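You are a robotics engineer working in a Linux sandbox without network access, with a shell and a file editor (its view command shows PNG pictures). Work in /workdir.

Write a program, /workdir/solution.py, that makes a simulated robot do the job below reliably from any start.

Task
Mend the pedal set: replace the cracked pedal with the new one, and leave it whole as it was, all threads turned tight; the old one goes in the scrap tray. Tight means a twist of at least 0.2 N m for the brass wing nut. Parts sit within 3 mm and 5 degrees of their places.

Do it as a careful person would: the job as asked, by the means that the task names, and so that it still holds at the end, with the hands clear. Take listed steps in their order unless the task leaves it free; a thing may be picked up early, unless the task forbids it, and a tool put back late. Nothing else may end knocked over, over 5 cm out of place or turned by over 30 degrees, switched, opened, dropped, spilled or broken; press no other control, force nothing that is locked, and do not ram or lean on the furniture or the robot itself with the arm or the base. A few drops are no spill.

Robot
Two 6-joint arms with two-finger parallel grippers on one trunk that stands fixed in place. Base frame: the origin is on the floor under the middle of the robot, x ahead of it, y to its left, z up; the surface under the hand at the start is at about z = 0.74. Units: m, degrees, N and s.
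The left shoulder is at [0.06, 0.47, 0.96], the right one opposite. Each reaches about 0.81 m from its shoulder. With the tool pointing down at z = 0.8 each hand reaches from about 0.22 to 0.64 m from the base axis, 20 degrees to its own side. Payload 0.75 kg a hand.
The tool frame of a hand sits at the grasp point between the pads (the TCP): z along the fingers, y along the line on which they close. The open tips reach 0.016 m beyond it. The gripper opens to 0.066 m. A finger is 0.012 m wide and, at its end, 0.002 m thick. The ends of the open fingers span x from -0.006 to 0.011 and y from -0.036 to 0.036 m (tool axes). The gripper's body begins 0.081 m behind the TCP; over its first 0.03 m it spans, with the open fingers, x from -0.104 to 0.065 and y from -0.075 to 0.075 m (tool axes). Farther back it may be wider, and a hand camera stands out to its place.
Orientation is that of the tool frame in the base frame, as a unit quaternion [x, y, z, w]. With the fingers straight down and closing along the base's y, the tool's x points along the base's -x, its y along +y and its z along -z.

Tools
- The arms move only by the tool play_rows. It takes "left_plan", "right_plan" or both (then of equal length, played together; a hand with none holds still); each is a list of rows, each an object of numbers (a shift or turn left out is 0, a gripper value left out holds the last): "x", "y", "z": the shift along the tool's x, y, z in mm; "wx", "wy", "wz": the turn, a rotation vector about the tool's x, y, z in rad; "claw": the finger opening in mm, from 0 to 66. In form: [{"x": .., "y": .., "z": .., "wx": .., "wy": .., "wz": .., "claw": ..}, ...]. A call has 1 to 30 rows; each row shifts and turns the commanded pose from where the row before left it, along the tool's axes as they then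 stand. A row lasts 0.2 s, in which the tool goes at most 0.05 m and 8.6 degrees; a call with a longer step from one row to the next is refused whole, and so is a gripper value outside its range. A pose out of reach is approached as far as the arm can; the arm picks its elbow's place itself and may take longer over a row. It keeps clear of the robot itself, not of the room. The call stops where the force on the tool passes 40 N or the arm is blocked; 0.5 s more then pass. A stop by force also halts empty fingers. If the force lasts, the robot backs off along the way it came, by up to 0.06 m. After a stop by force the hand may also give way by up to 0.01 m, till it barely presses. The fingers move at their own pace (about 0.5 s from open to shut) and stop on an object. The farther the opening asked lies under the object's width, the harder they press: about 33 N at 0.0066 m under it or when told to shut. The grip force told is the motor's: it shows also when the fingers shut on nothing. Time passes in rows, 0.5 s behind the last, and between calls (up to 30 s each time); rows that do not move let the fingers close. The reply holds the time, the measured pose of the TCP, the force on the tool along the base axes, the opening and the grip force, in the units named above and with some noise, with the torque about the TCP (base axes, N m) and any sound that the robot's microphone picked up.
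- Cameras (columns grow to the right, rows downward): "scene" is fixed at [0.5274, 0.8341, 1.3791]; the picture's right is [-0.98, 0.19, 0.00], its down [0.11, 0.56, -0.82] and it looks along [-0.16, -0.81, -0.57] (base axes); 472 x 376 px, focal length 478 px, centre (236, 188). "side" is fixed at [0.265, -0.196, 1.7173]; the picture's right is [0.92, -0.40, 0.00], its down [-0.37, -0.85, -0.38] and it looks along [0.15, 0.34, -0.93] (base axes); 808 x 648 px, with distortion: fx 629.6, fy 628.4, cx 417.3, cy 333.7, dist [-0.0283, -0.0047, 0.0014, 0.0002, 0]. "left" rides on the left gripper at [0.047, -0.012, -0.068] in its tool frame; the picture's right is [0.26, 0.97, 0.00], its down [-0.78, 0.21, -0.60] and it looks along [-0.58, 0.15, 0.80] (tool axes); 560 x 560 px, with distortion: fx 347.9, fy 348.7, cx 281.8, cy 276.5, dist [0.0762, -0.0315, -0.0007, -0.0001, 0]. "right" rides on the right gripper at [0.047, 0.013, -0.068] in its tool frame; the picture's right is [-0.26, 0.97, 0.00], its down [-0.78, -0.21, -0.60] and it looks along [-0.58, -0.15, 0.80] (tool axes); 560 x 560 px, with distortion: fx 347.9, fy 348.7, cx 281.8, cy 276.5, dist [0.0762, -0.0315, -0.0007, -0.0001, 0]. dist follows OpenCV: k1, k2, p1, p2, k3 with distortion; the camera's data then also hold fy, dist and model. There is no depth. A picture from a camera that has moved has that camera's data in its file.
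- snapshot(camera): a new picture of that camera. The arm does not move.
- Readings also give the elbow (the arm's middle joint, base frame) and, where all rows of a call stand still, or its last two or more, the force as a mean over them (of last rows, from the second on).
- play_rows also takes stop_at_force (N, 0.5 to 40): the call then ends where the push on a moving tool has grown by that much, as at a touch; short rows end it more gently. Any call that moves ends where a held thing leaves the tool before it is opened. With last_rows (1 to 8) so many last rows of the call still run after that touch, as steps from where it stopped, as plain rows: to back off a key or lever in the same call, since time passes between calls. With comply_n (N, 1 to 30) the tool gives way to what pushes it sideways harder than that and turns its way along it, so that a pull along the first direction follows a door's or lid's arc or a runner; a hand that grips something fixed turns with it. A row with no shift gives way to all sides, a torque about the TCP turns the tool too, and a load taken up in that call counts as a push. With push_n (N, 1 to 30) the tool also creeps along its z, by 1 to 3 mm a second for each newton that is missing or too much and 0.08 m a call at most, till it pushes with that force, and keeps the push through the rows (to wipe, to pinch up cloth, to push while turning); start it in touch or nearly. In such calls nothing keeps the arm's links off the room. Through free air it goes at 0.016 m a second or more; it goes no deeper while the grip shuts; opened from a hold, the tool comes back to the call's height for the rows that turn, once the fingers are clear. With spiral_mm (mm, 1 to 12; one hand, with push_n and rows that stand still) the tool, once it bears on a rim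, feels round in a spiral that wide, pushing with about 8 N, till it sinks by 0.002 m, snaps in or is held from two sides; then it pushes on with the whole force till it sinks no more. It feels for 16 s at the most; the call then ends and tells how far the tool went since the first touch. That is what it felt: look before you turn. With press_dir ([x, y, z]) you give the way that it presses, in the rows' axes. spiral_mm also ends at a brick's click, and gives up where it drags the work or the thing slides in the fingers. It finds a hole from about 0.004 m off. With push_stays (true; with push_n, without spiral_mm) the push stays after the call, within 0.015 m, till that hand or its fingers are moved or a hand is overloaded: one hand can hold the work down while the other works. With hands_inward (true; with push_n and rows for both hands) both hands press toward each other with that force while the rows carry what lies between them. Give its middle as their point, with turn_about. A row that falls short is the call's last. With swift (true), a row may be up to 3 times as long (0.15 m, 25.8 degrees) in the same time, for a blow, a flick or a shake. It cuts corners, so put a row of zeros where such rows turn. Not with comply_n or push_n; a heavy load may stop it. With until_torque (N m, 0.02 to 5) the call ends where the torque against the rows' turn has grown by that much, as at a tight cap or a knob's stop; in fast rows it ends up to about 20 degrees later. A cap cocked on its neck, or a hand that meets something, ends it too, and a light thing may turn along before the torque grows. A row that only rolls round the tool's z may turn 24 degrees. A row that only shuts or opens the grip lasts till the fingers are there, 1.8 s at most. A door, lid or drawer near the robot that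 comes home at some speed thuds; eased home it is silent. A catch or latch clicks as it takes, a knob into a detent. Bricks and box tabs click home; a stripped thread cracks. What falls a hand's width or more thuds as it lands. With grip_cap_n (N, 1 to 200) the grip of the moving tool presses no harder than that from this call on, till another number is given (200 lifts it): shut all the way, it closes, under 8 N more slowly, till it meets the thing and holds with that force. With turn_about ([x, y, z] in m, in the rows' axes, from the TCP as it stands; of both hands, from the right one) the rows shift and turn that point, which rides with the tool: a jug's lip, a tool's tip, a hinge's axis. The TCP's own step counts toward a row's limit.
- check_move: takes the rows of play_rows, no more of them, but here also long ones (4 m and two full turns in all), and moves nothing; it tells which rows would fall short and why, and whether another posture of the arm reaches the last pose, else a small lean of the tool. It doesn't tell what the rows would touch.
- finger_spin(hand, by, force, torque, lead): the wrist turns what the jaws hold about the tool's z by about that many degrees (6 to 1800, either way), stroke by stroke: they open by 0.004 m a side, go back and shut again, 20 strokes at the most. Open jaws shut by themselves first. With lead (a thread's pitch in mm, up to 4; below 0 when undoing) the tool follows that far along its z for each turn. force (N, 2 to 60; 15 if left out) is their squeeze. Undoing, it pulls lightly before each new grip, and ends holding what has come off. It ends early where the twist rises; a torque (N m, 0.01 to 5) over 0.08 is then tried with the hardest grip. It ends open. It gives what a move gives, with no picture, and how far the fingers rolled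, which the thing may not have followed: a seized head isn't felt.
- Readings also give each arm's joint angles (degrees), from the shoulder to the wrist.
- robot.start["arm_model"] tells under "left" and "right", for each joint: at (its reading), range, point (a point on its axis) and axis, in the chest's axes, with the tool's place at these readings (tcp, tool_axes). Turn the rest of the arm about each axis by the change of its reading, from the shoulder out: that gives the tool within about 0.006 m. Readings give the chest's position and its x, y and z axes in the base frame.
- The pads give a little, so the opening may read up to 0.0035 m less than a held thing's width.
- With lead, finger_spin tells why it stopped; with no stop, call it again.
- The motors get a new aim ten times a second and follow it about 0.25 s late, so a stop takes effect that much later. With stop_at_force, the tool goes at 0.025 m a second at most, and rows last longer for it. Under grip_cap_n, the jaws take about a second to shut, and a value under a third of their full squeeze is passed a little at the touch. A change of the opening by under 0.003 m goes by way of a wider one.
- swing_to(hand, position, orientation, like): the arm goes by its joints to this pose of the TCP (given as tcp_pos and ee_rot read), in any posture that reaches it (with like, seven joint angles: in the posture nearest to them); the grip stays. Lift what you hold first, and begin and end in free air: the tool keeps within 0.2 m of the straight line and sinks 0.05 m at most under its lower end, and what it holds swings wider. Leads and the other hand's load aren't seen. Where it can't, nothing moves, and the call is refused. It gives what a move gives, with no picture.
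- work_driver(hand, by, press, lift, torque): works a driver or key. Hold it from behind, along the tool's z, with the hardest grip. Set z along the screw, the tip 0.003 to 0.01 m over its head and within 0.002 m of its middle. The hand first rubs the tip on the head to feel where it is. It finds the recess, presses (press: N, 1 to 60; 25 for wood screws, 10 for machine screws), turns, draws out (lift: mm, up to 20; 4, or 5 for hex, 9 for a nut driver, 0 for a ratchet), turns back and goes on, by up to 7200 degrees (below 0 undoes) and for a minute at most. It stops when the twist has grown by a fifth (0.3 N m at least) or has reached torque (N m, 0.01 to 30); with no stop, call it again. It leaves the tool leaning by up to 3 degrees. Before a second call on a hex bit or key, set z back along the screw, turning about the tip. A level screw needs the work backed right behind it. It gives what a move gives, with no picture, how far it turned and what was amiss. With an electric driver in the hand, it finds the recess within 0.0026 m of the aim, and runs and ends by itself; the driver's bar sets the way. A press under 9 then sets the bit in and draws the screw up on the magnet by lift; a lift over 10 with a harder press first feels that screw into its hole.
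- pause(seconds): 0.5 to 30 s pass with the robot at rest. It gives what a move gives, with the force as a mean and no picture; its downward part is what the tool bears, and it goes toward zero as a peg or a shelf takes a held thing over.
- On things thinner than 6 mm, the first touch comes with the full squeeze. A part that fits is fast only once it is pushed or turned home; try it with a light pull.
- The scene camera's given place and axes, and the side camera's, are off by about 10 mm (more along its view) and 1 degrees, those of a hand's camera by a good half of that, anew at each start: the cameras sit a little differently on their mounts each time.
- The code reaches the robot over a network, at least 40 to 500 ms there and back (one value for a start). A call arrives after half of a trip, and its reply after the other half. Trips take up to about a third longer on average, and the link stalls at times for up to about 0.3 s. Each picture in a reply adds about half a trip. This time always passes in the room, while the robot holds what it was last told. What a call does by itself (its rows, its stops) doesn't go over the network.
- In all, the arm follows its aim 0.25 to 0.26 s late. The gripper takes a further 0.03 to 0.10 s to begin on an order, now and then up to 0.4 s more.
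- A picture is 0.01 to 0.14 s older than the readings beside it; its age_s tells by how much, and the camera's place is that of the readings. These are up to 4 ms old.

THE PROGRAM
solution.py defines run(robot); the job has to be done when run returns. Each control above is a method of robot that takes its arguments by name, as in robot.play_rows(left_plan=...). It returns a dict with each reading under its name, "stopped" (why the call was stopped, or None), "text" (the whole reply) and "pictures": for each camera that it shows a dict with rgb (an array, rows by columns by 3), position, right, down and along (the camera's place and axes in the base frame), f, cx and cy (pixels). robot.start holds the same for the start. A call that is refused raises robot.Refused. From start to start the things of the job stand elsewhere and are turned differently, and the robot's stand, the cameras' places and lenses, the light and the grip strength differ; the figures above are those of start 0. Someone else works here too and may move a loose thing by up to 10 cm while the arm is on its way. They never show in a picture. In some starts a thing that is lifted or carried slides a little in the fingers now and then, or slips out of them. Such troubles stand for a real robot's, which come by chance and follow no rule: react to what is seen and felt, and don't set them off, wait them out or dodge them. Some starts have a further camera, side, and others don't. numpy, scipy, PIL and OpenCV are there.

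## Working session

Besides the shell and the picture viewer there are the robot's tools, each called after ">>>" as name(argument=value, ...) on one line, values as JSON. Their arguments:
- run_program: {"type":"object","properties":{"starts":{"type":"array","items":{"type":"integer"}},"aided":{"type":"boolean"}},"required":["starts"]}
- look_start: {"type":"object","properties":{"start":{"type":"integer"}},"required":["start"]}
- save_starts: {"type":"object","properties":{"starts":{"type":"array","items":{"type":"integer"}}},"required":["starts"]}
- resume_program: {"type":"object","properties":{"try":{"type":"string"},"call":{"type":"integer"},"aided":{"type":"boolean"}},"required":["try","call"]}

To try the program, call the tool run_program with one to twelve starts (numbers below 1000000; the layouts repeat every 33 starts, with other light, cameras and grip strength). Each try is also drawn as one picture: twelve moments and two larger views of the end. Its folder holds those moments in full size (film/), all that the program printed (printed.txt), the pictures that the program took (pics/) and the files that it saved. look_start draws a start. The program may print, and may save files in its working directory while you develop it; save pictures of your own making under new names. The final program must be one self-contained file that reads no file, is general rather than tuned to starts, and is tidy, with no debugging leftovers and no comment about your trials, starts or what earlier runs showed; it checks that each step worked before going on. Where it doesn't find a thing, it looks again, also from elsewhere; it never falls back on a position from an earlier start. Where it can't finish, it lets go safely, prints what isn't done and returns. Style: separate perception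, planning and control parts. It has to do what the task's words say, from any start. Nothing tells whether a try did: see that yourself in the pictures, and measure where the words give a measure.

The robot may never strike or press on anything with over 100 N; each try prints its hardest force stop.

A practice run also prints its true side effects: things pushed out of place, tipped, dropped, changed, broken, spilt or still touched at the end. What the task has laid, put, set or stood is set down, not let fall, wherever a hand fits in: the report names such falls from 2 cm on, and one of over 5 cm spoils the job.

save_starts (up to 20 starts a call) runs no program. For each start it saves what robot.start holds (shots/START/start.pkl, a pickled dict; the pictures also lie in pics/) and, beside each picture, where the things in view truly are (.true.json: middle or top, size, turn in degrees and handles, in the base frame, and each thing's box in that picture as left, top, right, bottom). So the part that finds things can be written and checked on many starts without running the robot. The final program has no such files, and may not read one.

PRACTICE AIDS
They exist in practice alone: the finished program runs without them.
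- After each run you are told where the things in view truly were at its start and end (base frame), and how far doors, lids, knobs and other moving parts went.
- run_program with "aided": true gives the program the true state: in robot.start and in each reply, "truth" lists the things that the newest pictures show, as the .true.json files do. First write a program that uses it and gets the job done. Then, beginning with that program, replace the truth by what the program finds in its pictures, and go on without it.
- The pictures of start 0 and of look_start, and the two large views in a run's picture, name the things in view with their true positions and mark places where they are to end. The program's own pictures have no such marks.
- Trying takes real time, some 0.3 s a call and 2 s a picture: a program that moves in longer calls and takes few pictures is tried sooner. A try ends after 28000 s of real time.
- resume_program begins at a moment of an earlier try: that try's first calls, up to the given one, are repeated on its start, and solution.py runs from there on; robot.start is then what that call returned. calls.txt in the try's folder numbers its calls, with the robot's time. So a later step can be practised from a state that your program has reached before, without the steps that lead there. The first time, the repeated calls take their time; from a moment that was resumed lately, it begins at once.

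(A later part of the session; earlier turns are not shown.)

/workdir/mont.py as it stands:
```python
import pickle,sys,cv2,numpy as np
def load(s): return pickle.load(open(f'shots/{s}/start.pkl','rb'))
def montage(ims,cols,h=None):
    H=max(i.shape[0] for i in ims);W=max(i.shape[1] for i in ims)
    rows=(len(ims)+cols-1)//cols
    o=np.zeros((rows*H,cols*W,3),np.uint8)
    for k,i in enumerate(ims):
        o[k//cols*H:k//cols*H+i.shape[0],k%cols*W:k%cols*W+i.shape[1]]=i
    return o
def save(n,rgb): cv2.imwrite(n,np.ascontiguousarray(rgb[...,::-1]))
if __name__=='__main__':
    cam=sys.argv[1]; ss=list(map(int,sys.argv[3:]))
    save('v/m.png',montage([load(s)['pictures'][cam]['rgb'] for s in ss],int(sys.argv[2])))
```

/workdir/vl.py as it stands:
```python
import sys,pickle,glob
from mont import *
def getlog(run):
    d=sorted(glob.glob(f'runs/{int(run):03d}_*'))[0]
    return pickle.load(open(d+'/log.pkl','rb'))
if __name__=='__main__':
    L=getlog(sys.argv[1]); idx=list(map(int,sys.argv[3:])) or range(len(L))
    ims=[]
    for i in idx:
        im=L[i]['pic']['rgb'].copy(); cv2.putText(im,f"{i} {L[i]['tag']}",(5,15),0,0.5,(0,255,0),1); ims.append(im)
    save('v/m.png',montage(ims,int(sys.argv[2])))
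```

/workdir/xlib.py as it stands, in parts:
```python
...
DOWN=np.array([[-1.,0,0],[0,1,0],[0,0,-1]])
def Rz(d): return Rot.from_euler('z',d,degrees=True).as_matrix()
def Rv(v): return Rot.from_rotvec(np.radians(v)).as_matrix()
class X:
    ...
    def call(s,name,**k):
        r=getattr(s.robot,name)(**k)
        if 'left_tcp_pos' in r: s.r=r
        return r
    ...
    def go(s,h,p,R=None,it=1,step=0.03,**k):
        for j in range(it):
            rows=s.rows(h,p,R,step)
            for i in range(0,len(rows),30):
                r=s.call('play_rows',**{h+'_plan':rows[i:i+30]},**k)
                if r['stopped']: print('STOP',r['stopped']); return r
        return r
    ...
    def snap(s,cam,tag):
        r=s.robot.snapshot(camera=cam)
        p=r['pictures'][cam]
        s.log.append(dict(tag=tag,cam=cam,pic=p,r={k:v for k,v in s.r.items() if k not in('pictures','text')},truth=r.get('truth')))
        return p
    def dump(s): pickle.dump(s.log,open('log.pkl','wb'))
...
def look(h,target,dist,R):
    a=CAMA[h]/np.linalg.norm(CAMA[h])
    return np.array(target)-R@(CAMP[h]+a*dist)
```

View /workdir/v/m.png

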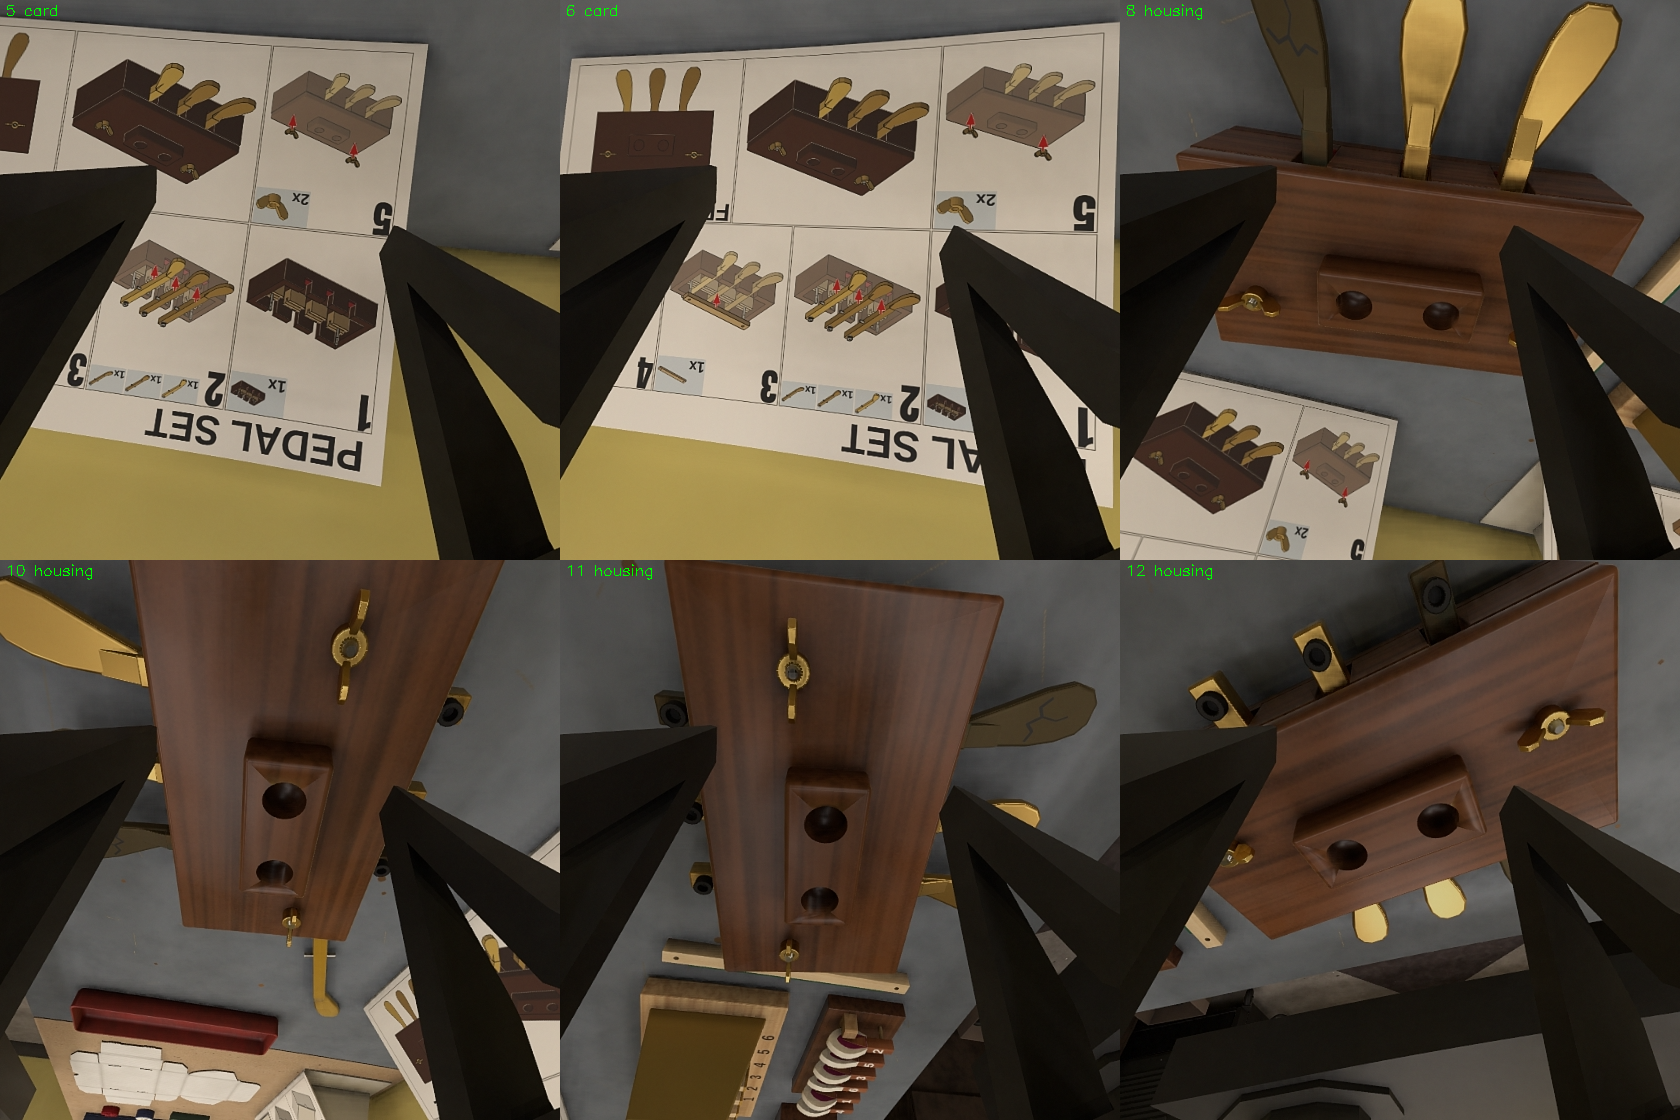

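```bash
cd /workdir; python3 -c "
from vl import *
L=getlog(4)
a=L[5]['pic']['rgb'][230:400,80:390][::-1,::-1]; b=L[6]['pic']['rgb'][225:395,85:395][::-1,::-1]
save('v/m.png',np.vstack([cv2.resize(i,None,fx=3.6,fy=3.6,interpolation=cv2.INTER_CUBIC) for i in (a,b)]))
"
```

```text
(no output)
```

View /workdir/v/m.png

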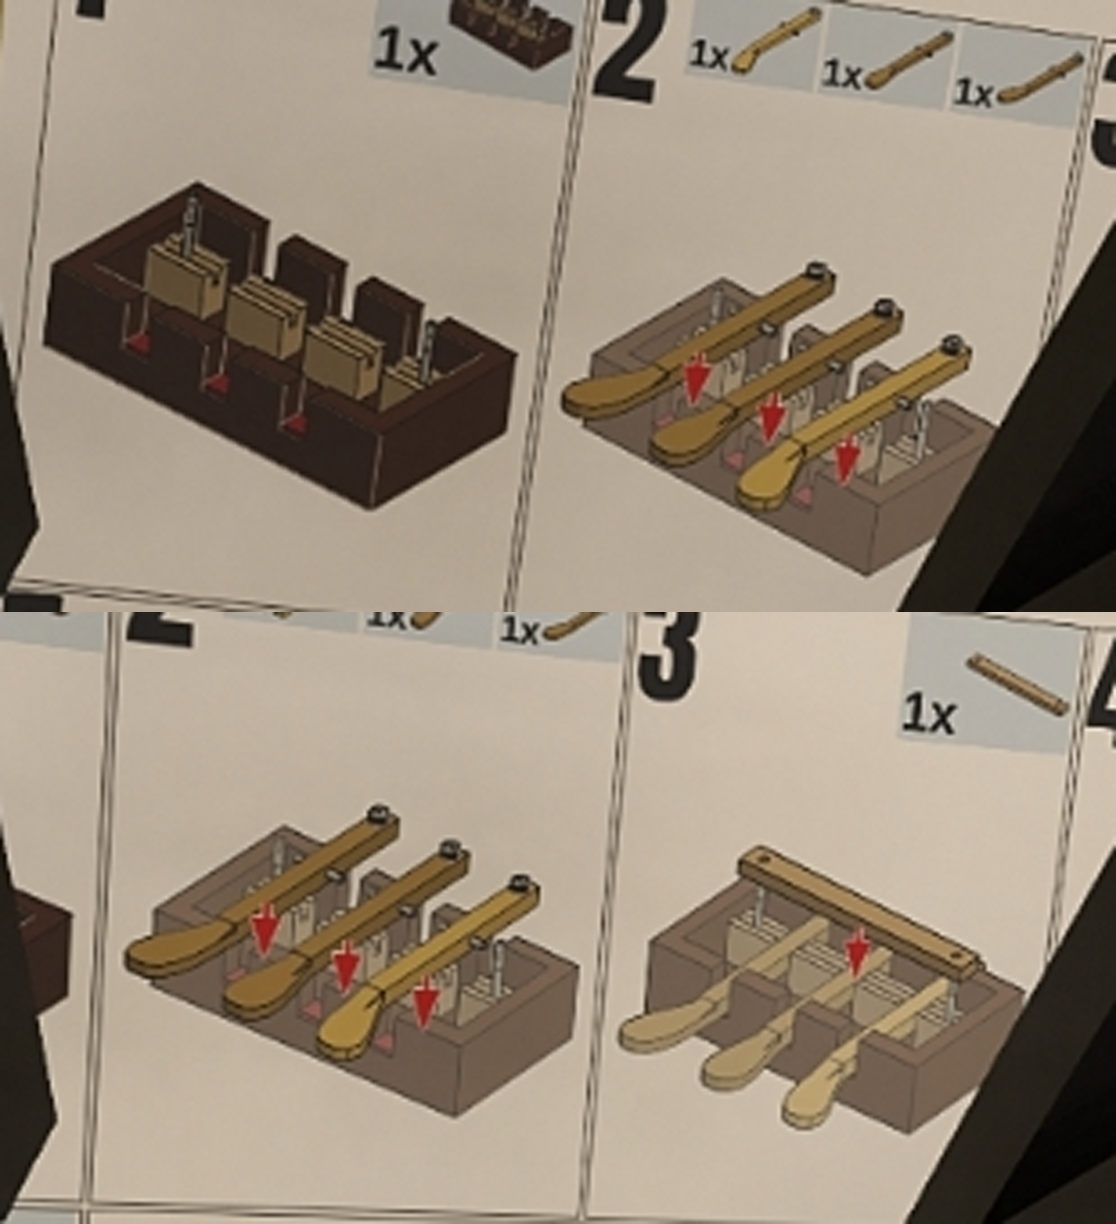

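```bash
cd /workdir; python3 -c "
from vl import *
L=getlog(4)
g=lambda i:(255*(i/255.)**0.55).astype(np.uint8)
save('v/m.png',montage([cv2.resize(g(L[k]['pic']['rgb'][100:]),None,fx=1.4,fy=1.4) for k in (6,1,2,3)],2))
"
```

```text
(no output)
```

View /workdir/v/m.png

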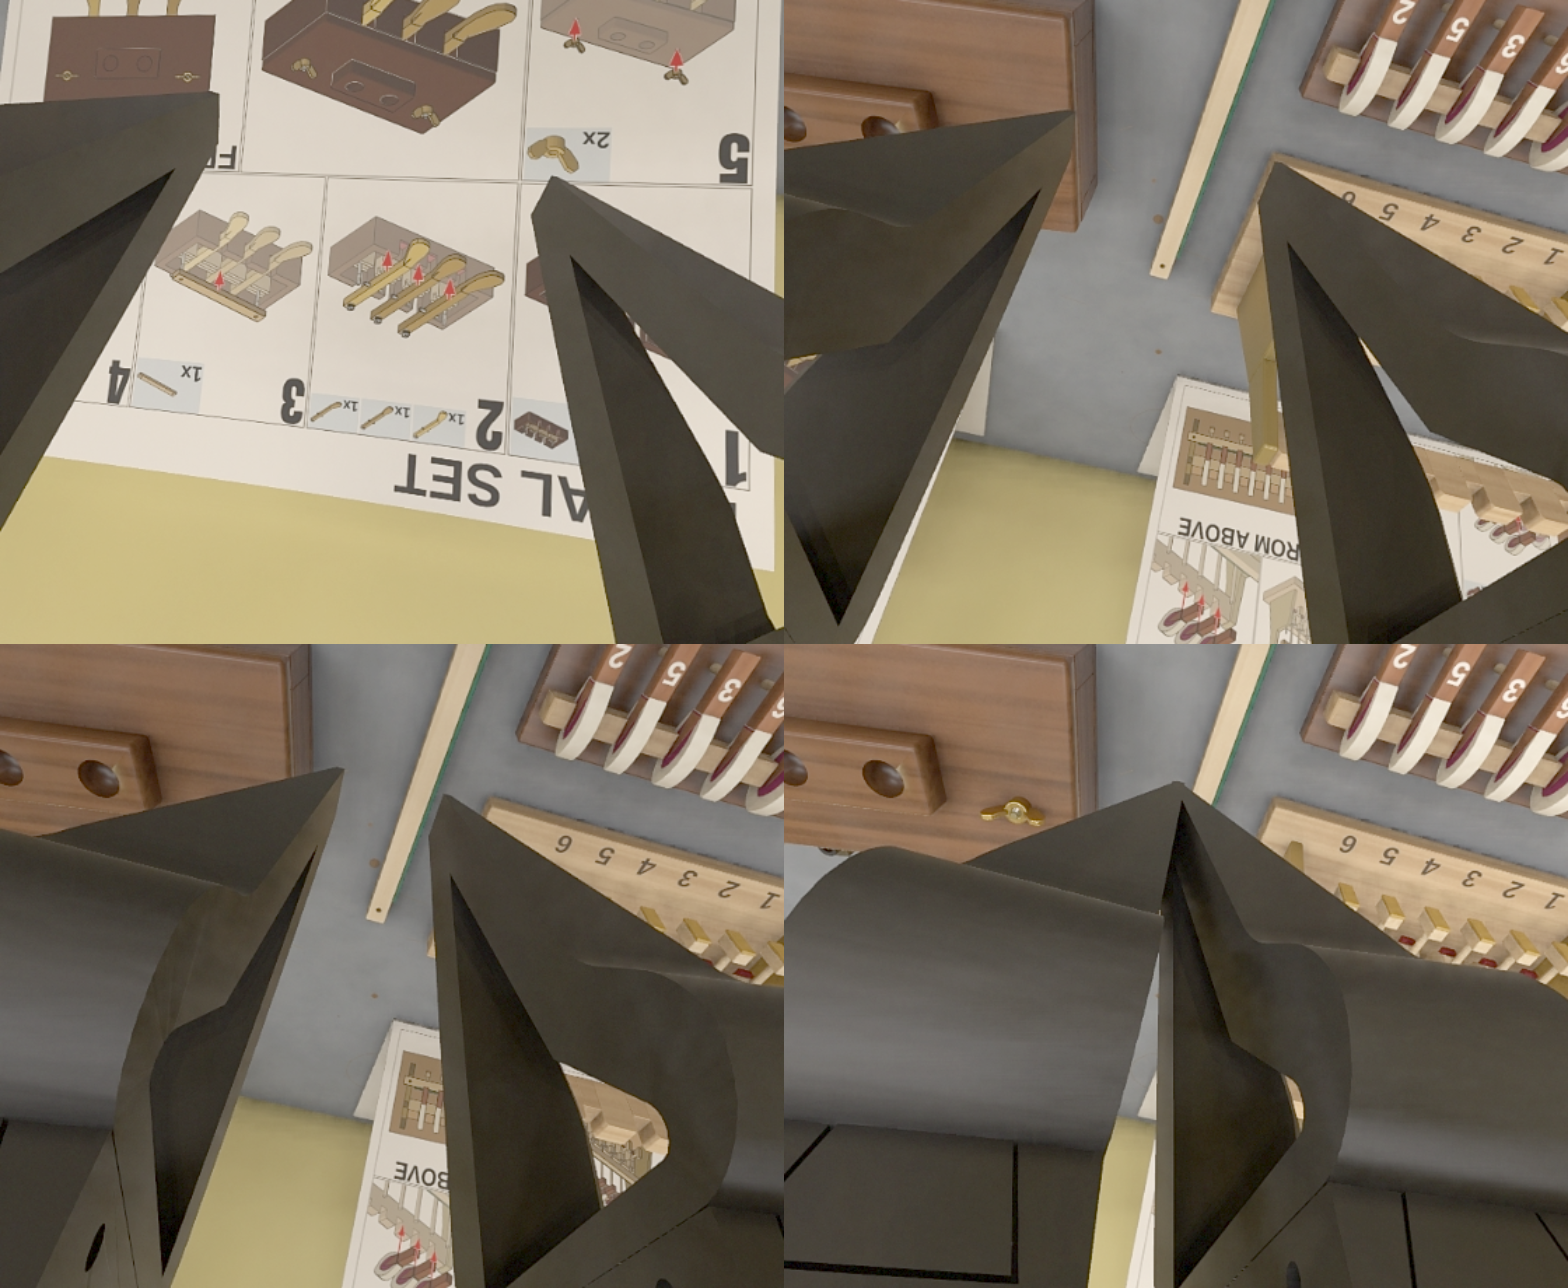

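```bash
cd /workdir; cat > fing.py <<'E'
import numpy as np, cv2, pickle
from scipy.spatial.transform import Rotation as Rot
from scipy.optimize import least_squares
from scipy.ndimage import map_coordinates
from mont import *
def proj(pic,Pc):
    x=Pc[...,0]/Pc[...,2]; y=Pc[...,1]/Pc[...,2]
    k1,k2,p1,p2,k3=pic.get('dist',np.zeros(5)); r2=np.minimum(x*x+y*y,2.0)
    g=1+k1*r2+k2*r2*r2+k3*r2**3
    return np.stack([pic['f']*(x*g+2*p1*x*y+p2*(r2+2*x*x))+pic['cx'],pic.get('fy',pic['f'])*(y*g+p1*(r2+2*y*y)+2*p2*x*y)+pic['cy']],-1)
def rays(pic,uv):
    K=np.array([[pic['f'],0,pic['cx']],[0,pic.get('fy',pic['f']),pic['cy']],[0,0,1]])
    p=cv2.undistortPoints(np.asarray(uv,float).reshape(-1,1,2),K,np.array(pic.get('dist',np.zeros(5)),float))[:,0]
    return np.c_[p,np.ones(len(p))]
def nominal(h):
    P=[];Rs=[]
    for s in range(33):
        d=load(s); p=d['pictures'][h]; R=Rot.from_quat(d[h+'_ee_rot']).as_matrix()
        P.append(R.T@(p['position']-d[h+'_tcp_pos'])); Rs.append(R.T@np.stack([p['right'],p['down'],p['along']],1))
    return np.mean(P,0),Rot.from_matrix(Rs).mean().as_matrix(),np.std(P,0)
if __name__=='__main__':
    N={h:nominal(h) for h in('left','right')}
    print(N); pickle.dump(N,open('nom.pkl','wb'))
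    for s in (0,5,9): print({c:(p['f'],p.get('fy'),p['cx'],p['cy'],p.get('dist')) for c,p in load(s)['pictures'].items()})
    pic=load(0)['pictures']['left']; c,R,_=N['left']
    for uv,y in (((156,166),-.033),((156,202),-.033),((0,478),-.033),((395,226),.033),((380,254),.033),((440,560),.033)):
        r=R@rays(pic,uv)[0]; print(uv,np.round(c+r*(y-c[1])/r[1],4))
E
python3 fing.py
```

```text
{'left': (array([ 0.04737703, -0.01262603, -0.06736947]), array([[ 2.56260576e-01, -7.75479801e-01, -5.77028246e-01],
       [ 9.66607736e-01,  2.05563267e-01,  1.53013815e-01],
       [-4.33113933e-05, -5.96971375e-01,  8.02262536e-01]]), array([0.00054676, 0.00029643, 0.00078099])), 'right': (array([ 0.04751081,  0.01248859, -0.06724371]), array([[-2.55715436e-01, -7.75666163e-01, -5.77019600e-01],
       [ 9.66751986e-01, -2.05457001e-01, -1.52243289e-01],
       [-4.62749084e-04, -5.96765803e-01,  8.02415330e-01]]), array([0.00127391, 0.00127218, 0.00073962]))}
{'scene': (478.1, None, 236.0, 188.0, None), 'right': (347.9, 348.7, 281.8, 276.5, array([ 0.0762, -0.0315, -0.0007, -0.0001,  0.    ])), 'left': (347.9, 348.7, 281.8, 276.5, array([ 0.0762, -0.0315, -0.0007, -0.0001,  0.    ])), 'side': (629.6, 628.4, 417.3, 333.7, array([-0.0283, -0.0047,  0.0014,  0.0002,  0.    ]))}
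{'scene': (408.1, None, 236.0, 188.0, None), 'right': (347.9, 348.7, 281.8, 276.5, array([ 0.0762, -0.0315, -0.0007, -0.0001,  0.    ])), 'left': (347.9, 348.7, 281.8, 276.5, array([ 0.0762, -0.0315, -0.0007, -0.0001,  0.    ])), 'side': (859.2, 857.5, 417.3, 333.7, array([-0.0283, -0.0047,  0.0014,  0.0002,  0.    ]))}
{'scene': (486.5, None, 236.0, 188.0, None), 'right': (347.9, 348.7, 281.8, 276.5, array([ 0.0762, -0.0315, -0.0007, -0.0001,  0.    ])), 'left': (347.9, 348.7, 281.8, 276.5, array([ 0.0762, -0.0315, -0.0007, -0.0001,  0.    ])), 'side': (677.4, 676.1, 417.3, 333.7, array([-0.0283, -0.0047,  0.0014,  0.0002,  0.    ]))}
(156, 166) [ 0.0133 -0.033   0.0116]
(156, 202) [ 0.0037 -0.033   0.0129]
(0, 478) [-0.0034 -0.033  -0.0475]
(395, 226) [0.0072 0.033  0.0257]
(380, 254) [-0.0032  0.033   0.0259]
(440, 560) [-0.019   0.033  -0.0466]
```

```bash
cd /workdir; python3 -c "
from vl import *
from fing import *
np.set_printoptions(precision=4,suppress=True,linewidth=200)
N=pickle.load(open('nom.pkl','rb'))
for e in getlog(4)[:13]:
    d=e['r'];p=e['pic'];h='left';R=Rot.from_quat(d[h+'_ee_rot']).as_matrix()
    print(R.T@(p['position']-d[h+'_tcp_pos']),Rot.from_matrix(N[h][1].T@R.T@np.stack([p['right'],p['down'],p['along']],1)).as_rotvec(degrees=True),p['age_s'])
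for s in range(8):
  for h in('left','right'):
    d=load(s);p=d['pictures'][h];R=Rot.from_quat(d[h+'_ee_rot']).as_matrix()
    print(s,h,R.T@(p['position']-d[h+'_tcp_pos']),Rot.from_matrix(N[h][1].T@R.T@np.stack([p['right'],p['down'],p['along']],1)).as_rotvec(degrees=True))
"
```

```text
[ 0.0471 -0.0127 -0.0676] [0.0147 0.073  0.027 ] 0.042
[ 0.0471 -0.0126 -0.0676] [0.0251 0.0549 0.007 ] 0.031
[ 0.0471 -0.0126 -0.0676] [ 0.0332  0.0342 -0.0153] 0.032
[ 0.0471 -0.0128 -0.0676] [0.0086 0.1003 0.0259] 0.021
[ 0.0471 -0.0127 -0.0677] [0.019  0.051  0.0314] 0.022
[ 0.0471 -0.0127 -0.0674] [ 0.0322  0.0763 -0.0088] 0.035
[ 0.0475 -0.0127 -0.0673] [-0.0571  0.0059  0.0057] 0.022
[ 0.0475 -0.0125 -0.0674] [-0.036   0.0354 -0.0069] 0.02
[ 0.0473 -0.0125 -0.0675] [ 0.0765  0.0015 -0.0498] 0.024
[ 0.0472 -0.0124 -0.0675] [-0.0127 -0.0615  0.0257] 0.02
[ 0.0474 -0.0121 -0.0675] [ 0.0673 -0.0806 -0.0954] 0.042
[ 0.0478 -0.0128 -0.0673] [ 0.0361  0.0687 -0.076 ] 0.023
[ 0.0478 -0.0128 -0.0675] [ 0.0793 -0.0203 -0.0685] 0.027
0 left [ 0.0471 -0.0126 -0.0677] [ 0.0393  0.0026 -0.0194]
0 right [ 0.0463  0.0135 -0.0673] [ 0.047   0.0389 -0.1319]
1 left [ 0.0472 -0.0133 -0.0677] [-0.0095  0.0898  0.0684]
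1 right [ 0.0458  0.0124 -0.0673] [0.0052 0.0038 0.0602]
2 left [ 0.0477 -0.0126 -0.0677] [-0.0472  0.0476  0.0529]
2 right [ 0.0485  0.0111 -0.0676] [-0.039   0.1282  0.0299]
3 left [ 0.0472 -0.0126 -0.0674] [ 0.0169 -0.1126 -0.0695]
3 right [ 0.0461  0.0137 -0.0674] [-0.013  -0.0317  0.0251]
4 left [ 0.0473 -0.0126 -0.0676] [-0.0498 -0.0817 -0.0571]
4 right [ 0.0479  0.0147 -0.0673] [-0.1273 -0.0905 -0.0553]
5 left [ 0.0465 -0.0124 -0.0659] [ 0.0337  0.0375 -0.009 ]
5 right [ 0.0491  0.0113 -0.067 ] [ 0.0345 -0.0503  0.0201]
6 left [ 0.0476 -0.0124 -0.0675] [ 0.1014  0.0335 -0.0827]
6 right [ 0.0493  0.0119 -0.0671] [0.0312 0.0701 0.0143]
7 left [ 0.0473 -0.0126 -0.0675] [ 0.0017 -0.0231 -0.0447]
7 right [ 0.0466  0.0143 -0.0671] [-0.0899  0.1209 -0.0758]
```

```bash
cd /workdir; cat > fing2.py <<'E'
from fing import *
import sys
np.set_printoptions(precision=5,suppress=True,linewidth=200)
def mount(h):
    s=1 if h=='right' else -1
    a=np.array([-.5770,-s*.1526,.8023]);a/=np.linalg.norm(a); r=np.cross(a,[0,0,-1.]); r/=np.linalg.norm(r)
    if r[1]<0:r=-r
    return np.array([.0474,s*.0125,-.0675]),np.stack([r,np.cross(a,r),a],1)
# model: for each finger 3 segments (x, dy, z); dy outward from the gripping plane
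M0=np.array([[[.007,0,.017],[-.004,0,.017]],[[-.004,0,.017],[-.012,0,-.047]],[[.007,0.0,.017],[.0165,.012,-.03]]])
def segs(M,w):
    out=[]
    for k,s in enumerate((-1,1)):
        for j in range(3):
            S=(M[k] if M.ndim==4 else M)[j].copy(); S[:,1]=s*(S[:,1]+w/2); out.append(S)
    return np.array(out)
def camof(h,v):
    c,R=mount(h); return c+v[:3],R@Rot.from_rotvec(v[3:]).as_matrix()
NS=(6,24,20)
def samples(M,w):
    P=[];T=[];I=[];IN=[]
    S=segs(M,w)
    for i,s in enumerate(S):
        n=NS[i%3]; t=np.linspace(.15,.85,n) if i%3==0 else np.linspace(.04,1,n)
        P.append(s[0]+t[:,None]*(s[1]-s[0]));T.append(np.tile(s[1]-s[0],(n,1)));I+= [i]*n
    return np.vstack(P),np.vstack(T),np.array(I)
SG=np.array([1,1,-1,-1,-1,1])
def view(pic,h,v,P,T,I):
    c,R=camof(h,v); uv=proj(pic,(P-c)@R); d=proj(pic,(P+T*1e-3-c)@R)-uv; d/=np.linalg.norm(d,axis=1)[:,None]
    return uv,np.c_[d[:,1],-d[:,0]]*SG[I][:,None]
def gray(pic): return np.log(cv2.GaussianBlur(pic['rgb'].astype(np.float32).max(2),(0,0),0.8)+8)
def samp(g,uv): return map_coordinates(g,[uv[...,1],uv[...,0]],order=1,mode='nearest')
def coarse(pic,h,M,w):
    g=cv2.GaussianBlur(gray(pic),(0,0),2.5); P,T,I=samples(M,w); uv0,n=view(pic,h,np.zeros(6),P,T,I); c,R=mount(h)
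    a=np.arange(-.018,.0181,.001); D=np.stack(np.meshgrid(a,a,a[::2]),-1).reshape(-1,3)@R.T
    uv=proj(pic,(P[None]-c-D[:,None])@R); ok=((uv>3)&(uv<556)).all(-1)
    sc=(np.clip(samp(g,uv+5*n)-samp(g,uv-5*n),-.3,.6)*ok).sum(1)/np.maximum(ok.sum(1),60)
    return np.r_[D[sc.argmax()],0,0,0],sc.max()
def measure(pic,h,v,M,w,rng):
    g=gray(pic);P,T,I=samples(M,w);uv,n=view(pic,h,v,P,T,I)
    t=np.arange(-rng-1,rng+1.01,.5); pr=samp(np.exp(g),uv[:,None]+t[None,:,None]*n[:,None]); gr=(pr[:,2:]-pr[:,:-2]); lg=np.log(pr[:,2:]/pr[:,:-2]); t=t[1:-1]
    k=np.clip(gr.argmax(1),1,len(t)-2);r=np.arange(len(k));a,b,c=gr[r,k-1],gr[r,k],gr[r,k+1]
    off=t[k]+.5*np.clip(.5*(a-c)/np.minimum(a-2*b+c,-1e-6),-1,1); q=uv+off[:,None]*n
    ok=((q>3)&(q<556)).all(1)&(lg[r,k]>.08)&(abs(off)<rng-.5)
    return q[ok],I[ok]
def resid(pic,h,v,M,w,ry,I):
    c,R=camof(h,v); S=(segs(M,w)-c)@R; l=np.cross(S[:,0],S[:,1]); l/=np.linalg.norm(l[:,:2],axis=1)[:,None]
    return (ry*l[I]).sum(1)*pic['f']
def fitcam(pic,h,M,w,v=None,rs=(10,5,3)):
    if v is None: v,_=coarse(pic,h,M,w)
    for rng in rs:
        q,I=measure(pic,h,v,M,w,rng); ry=rays(pic,q)
        v=least_squares(lambda v:np.r_[resid(pic,h,v,M,w,ry,I),v[:3]/.006*.3,v[3:]/.01*.3],v,loss='cauchy',f_scale=rng/5,x_scale=.01).x
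    return v,q,I,resid(pic,h,v,M,w,ry,I)
if __name__=='__main__':
    ims=[]
    for s in range(3):
      for h in('left','right'):
        d=load(s);pic=d['pictures'][h];w=d[h+'_gripper_width']
        v,q,I,r=fitcam(pic,h,M0,w,rs=(20,14,10)); print(v,len(q),np.median(abs(r)))
        im=pic['rgb'].copy(); uv,n=view(pic,h,v,*samples(M0,w))
        for a,b in zip(uv,n): cv2.line(im,tuple(a.astype(int).tolist()),tuple((a+6*b).astype(int).tolist()),(255,0,0),1)
        for a in q: cv2.circle(im,tuple(a.astype(int).tolist()),2,(0,255,0),-1)
        ims.append(im)
    save('v/m.png',montage(ims,3))
E
python3 fing2.py
```

```text
[-0.00588  0.00031 -0.00648  0.03323  0.027    0.00465] 87 0.4178147208219467
[ 0.00252 -0.00121  0.00023 -0.02876  0.03735  0.02199] 84 0.4357448810137294
[ 0.00053 -0.00062 -0.00059 -0.03579 -0.03442 -0.0312 ] 88 0.41357491464738116
[-0.00932  0.0016   0.0004   0.06211 -0.01703 -0.00826] 78 0.23721909361777255
[-0.00411  0.00079  0.01094 -0.06548 -0.03737 -0.03092] 77 0.24020111838919989
[ 0.00447 -0.00625  0.00155 -0.01636  0.0334   0.00324] 87 0.49754081244580095
```

View /workdir/v/m.png

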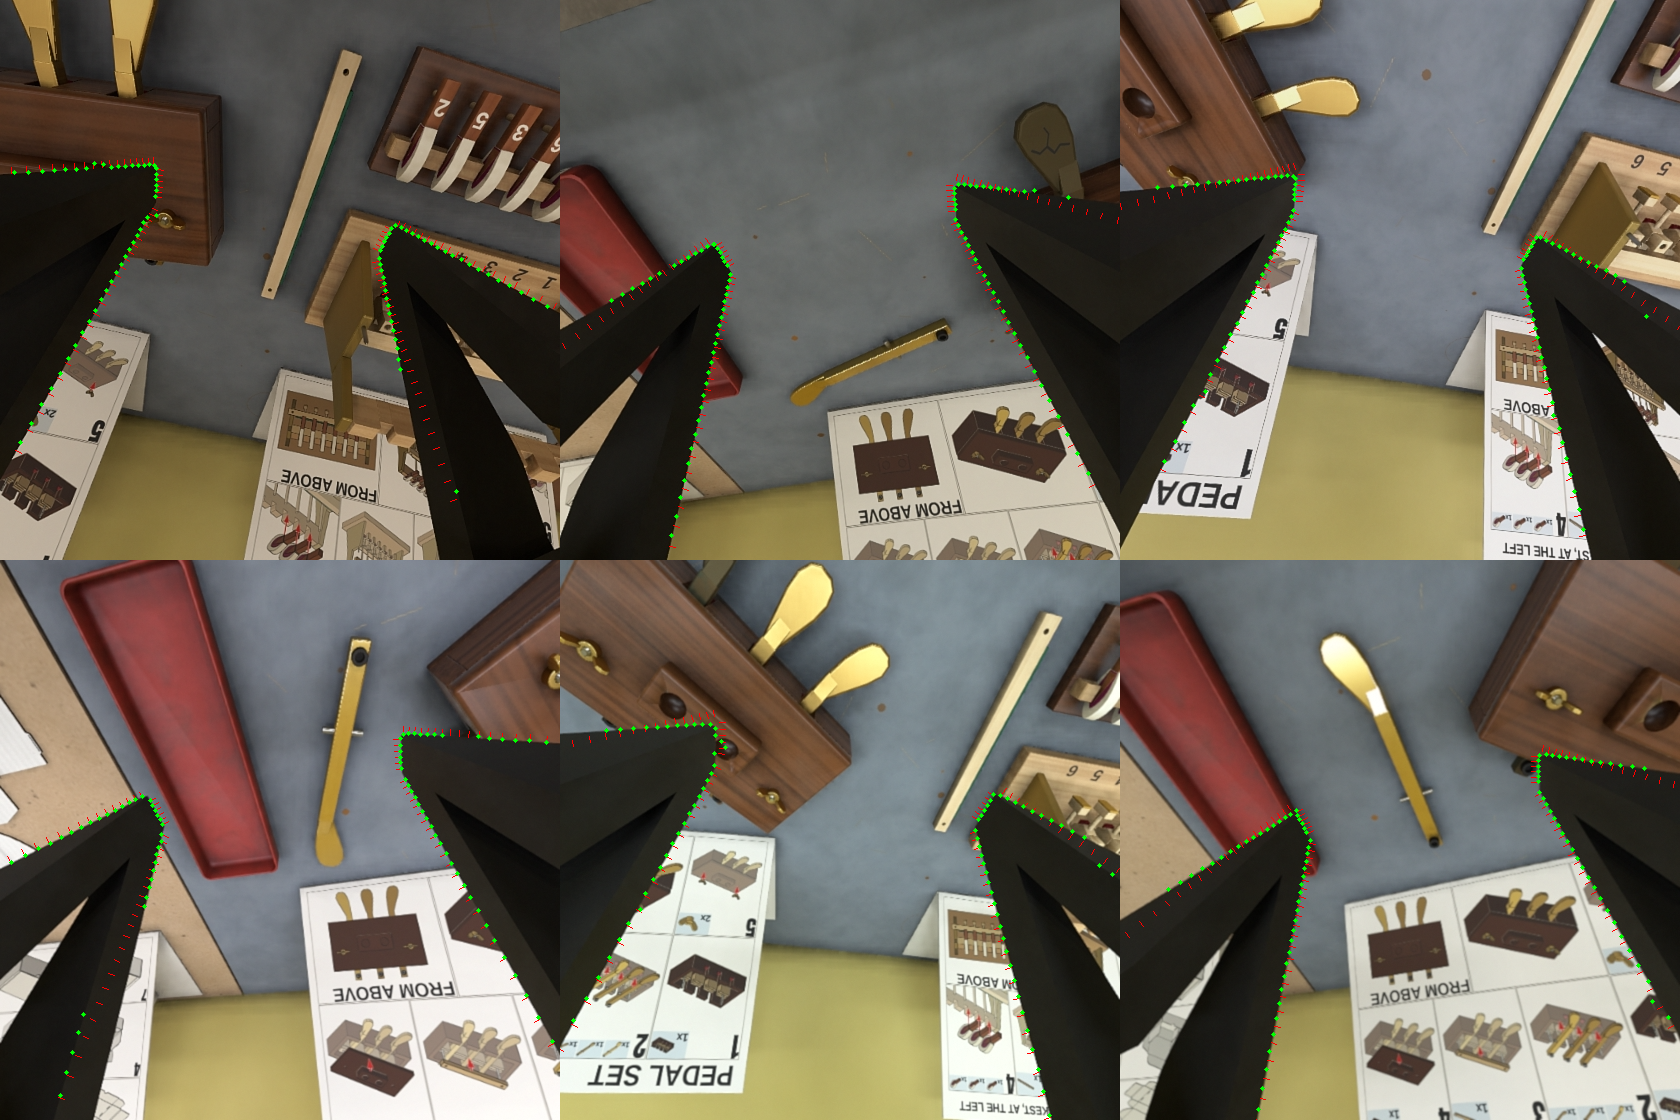

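```bash
cd /workdir; cat > fing3.py <<'E'
from fing2 import *
from vl import getlog
from scipy.sparse import lil_matrix
data=[]
for s in range(33):
    d=load(s)
    for h in('left','right'): data.append([d['pictures'][h],h,d[h+'_gripper_width'],len(data)])
for k in (1,5,6):
    e=getlog(4)[k]; data.append([e['pic'],'left',e['r']['left_gripper_width'],0])
V=np.array([coarse(p,h,M0,w)[0] for p,h,w,i in data[:66]])
def mk(m):
    M=M0.copy(); M[0,0,[0,2]]+=m[0:2]; M[0,1,[0,2]]+=m[2:4]; M[1,0,0]+=m[4]; M[1,1,0]+=m[5]; M[2,0,:2]+=m[6:8]; M[2,1,:2]+=m[8:10]; M[1,0,1]+=m[10]; M[1,1,1]+=m[11]; M[0,:,1]+=m[10]; return M
m=np.zeros(12)
for it,rng in enumerate((25,20,12,8,5,3,3)):
    M=mk(m); obs=[]
    for p,h,w,i in data:
        q,I=measure(p,h,V[i],M,w,rng); obs.append((rays(p,q),I))
    sig=max(rng/10,.3)
    def f(x):
        M=mk(x[:12]);V=x[12:].reshape(-1,6)
        r=np.concatenate([resid(p,h,V[i],M,w,*o) for (p,h,w,i),o in zip(data,obs)])/sig
        r=np.sign(r)*np.sqrt(np.log1p((r/1.5)**2))*1.5
        return np.r_[r,(V/[.005,.005,.005,.009,.009,.009]).ravel(),x[:12]/.01]
    n=sum(len(o[1]) for o in obs); S=lil_matrix((n+66*6+12,12+66*6)); a=0
    for (p,h,w,i),o in zip(data,obs):
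        S[a:a+len(o[1]),:12]=1;S[a:a+len(o[1]),12+6*i:18+6*i]=1;a+=len(o[1])
    for k in range(66*6): S[n+k,12+k]=1
    for k in range(12): S[n+396+k,k]=1
    x=np.r_[m,V.ravel()]
    from scipy.optimize._numdiff import approx_derivative,group_columns
    G=group_columns(S)
    for j in range(8):
        J=approx_derivative(f,x,sparsity=(S,G),abs_step=1e-6); x=x-np.linalg.solve((J.T@J).toarray(),J.T@f(x))
    m=x[:12];V=x[12:].reshape(-1,6)
    r=np.concatenate([resid(p,h,V[i],mk(m),w,*o) for (p,h,w,i),o in zip(data,obs)])
    print(rng,n,np.median(abs(r)),V.mean(0),V.std(0))
print(mk(m)); C=np.linalg.inv((J.T@J).toarray()); print(np.sqrt(np.diag(C))[:24])
I=np.concatenate([o[1] for o in obs]); print([ (np.median(r[I==k]).round(2),np.median(abs(r[I==k])).round(2)) for k in range(6)])
print([round(np.median(abs(resid(p,h,V[i],mk(m),w,*o))),2) for (p,h,w,i),o in zip(data,obs)][-6:],[len(o[1]) for o in obs])
print(np.corrcoef(V[0::2].T,V[1::2].T)[:6,6:].diagonal()); print(V[:6])
pickle.dump((mk(m),V),open('fm.pkl','wb'))
E
python3 fing3.py | sed 's/np.float64//g'
```

```text
25 6155 0.19420467302621594 [0.00003 0.00017 0.00032 0.0001  0.00078 0.00045] [0.00519 0.00323 0.0059  0.00424 0.00322 0.00569]
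20 5647 0.17020633202258814 [0.00003 0.00019 0.00028 0.00011 0.00086 0.00049] [0.00518 0.0032  0.00585 0.0048  0.00379 0.00535]
12 5613 0.12292728136729893 [0.00003 0.00015 0.00071 0.00022 0.00115 0.00021] [0.00518 0.00324 0.00593 0.00581 0.00473 0.00566]
8 5565 0.10743949499018396 [0.00003 0.00012 0.00098 0.00025 0.00142 0.00016] [0.00517 0.00326 0.00596 0.00623 0.00516 0.00576]
5 5521 0.10007501339160246 [0.00004 0.0001  0.0013  0.00018 0.00159 0.00011] [0.00518 0.00329 0.00596 0.0064  0.00555 0.00578]
3 5476 0.09363474321818793 [0.00003 0.00009 0.00165 0.00025 0.0017  0.0001 ] [0.00517 0.00329 0.00596 0.00644 0.00574 0.00588]
3 5450 0.09449526857543733 [0.00003 0.00009 0.00167 0.00018 0.00172 0.00008] [0.00517 0.00329 0.00596 0.00643 0.00576 0.00581]
[[[ 0.00698  0.00012  0.01782]
  [-0.00401  0.00012  0.01754]]

 [[-0.00209  0.00012  0.017  ]
  [-0.02528  0.00655 -0.047  ]]

 [[ 0.0081   0.00252  0.017  ]
  [ 0.01764  0.02249 -0.03   ]]]
[0.01    0.00031 0.01    0.00031 0.00062 0.00062 0.00062 0.0001  0.00062 0.00014 0.00005 0.00006 0.00061 0.00006 0.00019 0.00117 0.0006  0.00027 0.00061 0.0001  0.0002  0.00139 0.00112 0.00045]
[((-0.03), (0.2)), ((0.0), (0.09)), ((-0.0), (0.07)), ((-0.01), (0.17)), ((-0.0), (0.08)), ((0.01), (0.09))]
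[(0.08), (0.09), (0.06), (0.15), (0.1), (0.11)] [86, 83, 85, 77, 68, 78, 86, 72, 65, 86, 93, 77, 57, 79, 84, 89, 80, 61, 94, 75, 76, 88, 85, 69, 76, 91, 87, 83, 78, 79, 73, 82, 89, 82, 79, 90, 78, 85, 80, 73, 84, 74, 74, 70, 79, 85, 78, 82, 88, 57, 71, 68, 91, 71, 72, 77, 75, 80, 79, 77, 69, 66, 84, 81, 79, 75, 95, 87, 84]
[ 0.05585  0.45186 -0.13813  0.05211  0.17953 -0.10148]
[[ 0.00044  0.00212 -0.00418 -0.01178 -0.00182  0.00228]
 [ 0.00137  0.00245  0.00036  0.00141 -0.00336  0.00081]
 [-0.00073 -0.0036  -0.00015 -0.00198  0.00064  0.00017]
 [-0.00293 -0.00005  0.00264  0.01025  0.01314 -0.0049 ]
 [-0.00609 -0.00123  0.01086 -0.01387 -0.00405  0.00398]
 [ 0.00397 -0.00273  0.00226  0.00943 -0.00424 -0.00113]]
```

```bash
cd /workdir
cat > e.py <<'E'
def run(robot):
    x=X(robot); h='left'; rng=np.random.default_rng(1)
    T={t['name']:t for t in robot.start['truth']}; H=T['pedal housing']; c=np.array(H['centre'][:2]+[0.812])
    x.log.append(dict(tag='start',cam=h,pic=robot.start['pictures'][h],r={k:v for k,v in robot.start.items() if k!='pictures'},truth=robot.start['truth']))
    try:
        x.go('right',[0.3,-0.3,1.0],DOWN)
        x.go(h,[0.38,0.25,1.0],DOWN)
        yaws=list(np.linspace(-140,110,30))
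        for yaw in yaws:
            for k in range(200):
                R=Rv([rng.uniform(-15,15),rng.uniform(-15,15),0])@Rz(yaw)@Rv([0,rng.uniform(-5,25),0])@DOWN
                p=look(h,c+np.r_[rng.uniform(-.04,.04,2),0],rng.uniform(.2,.36),R)
                w=p-0.2*R[:,2]-[.06,.47,.96]
                if np.linalg.norm(w)<.59 and p[2]>0.88 and np.hypot(*w[:2])>.25 and p[0]<.58: break
            x.go(h,p,R); x.call('pause',seconds=0.5); x.snap(h,'housing')
        x.go(h,look(h,c,.25,DOWN),DOWN)
        for k in range(3):
            x.call('play_rows',left_plan=[{'wz':-0.3}]*2+[{}]*2); x.snap(h,'roll')
    finally: x.dump()
E
cat xlib.py e.py > solution.py
```

```text
(no output)
```

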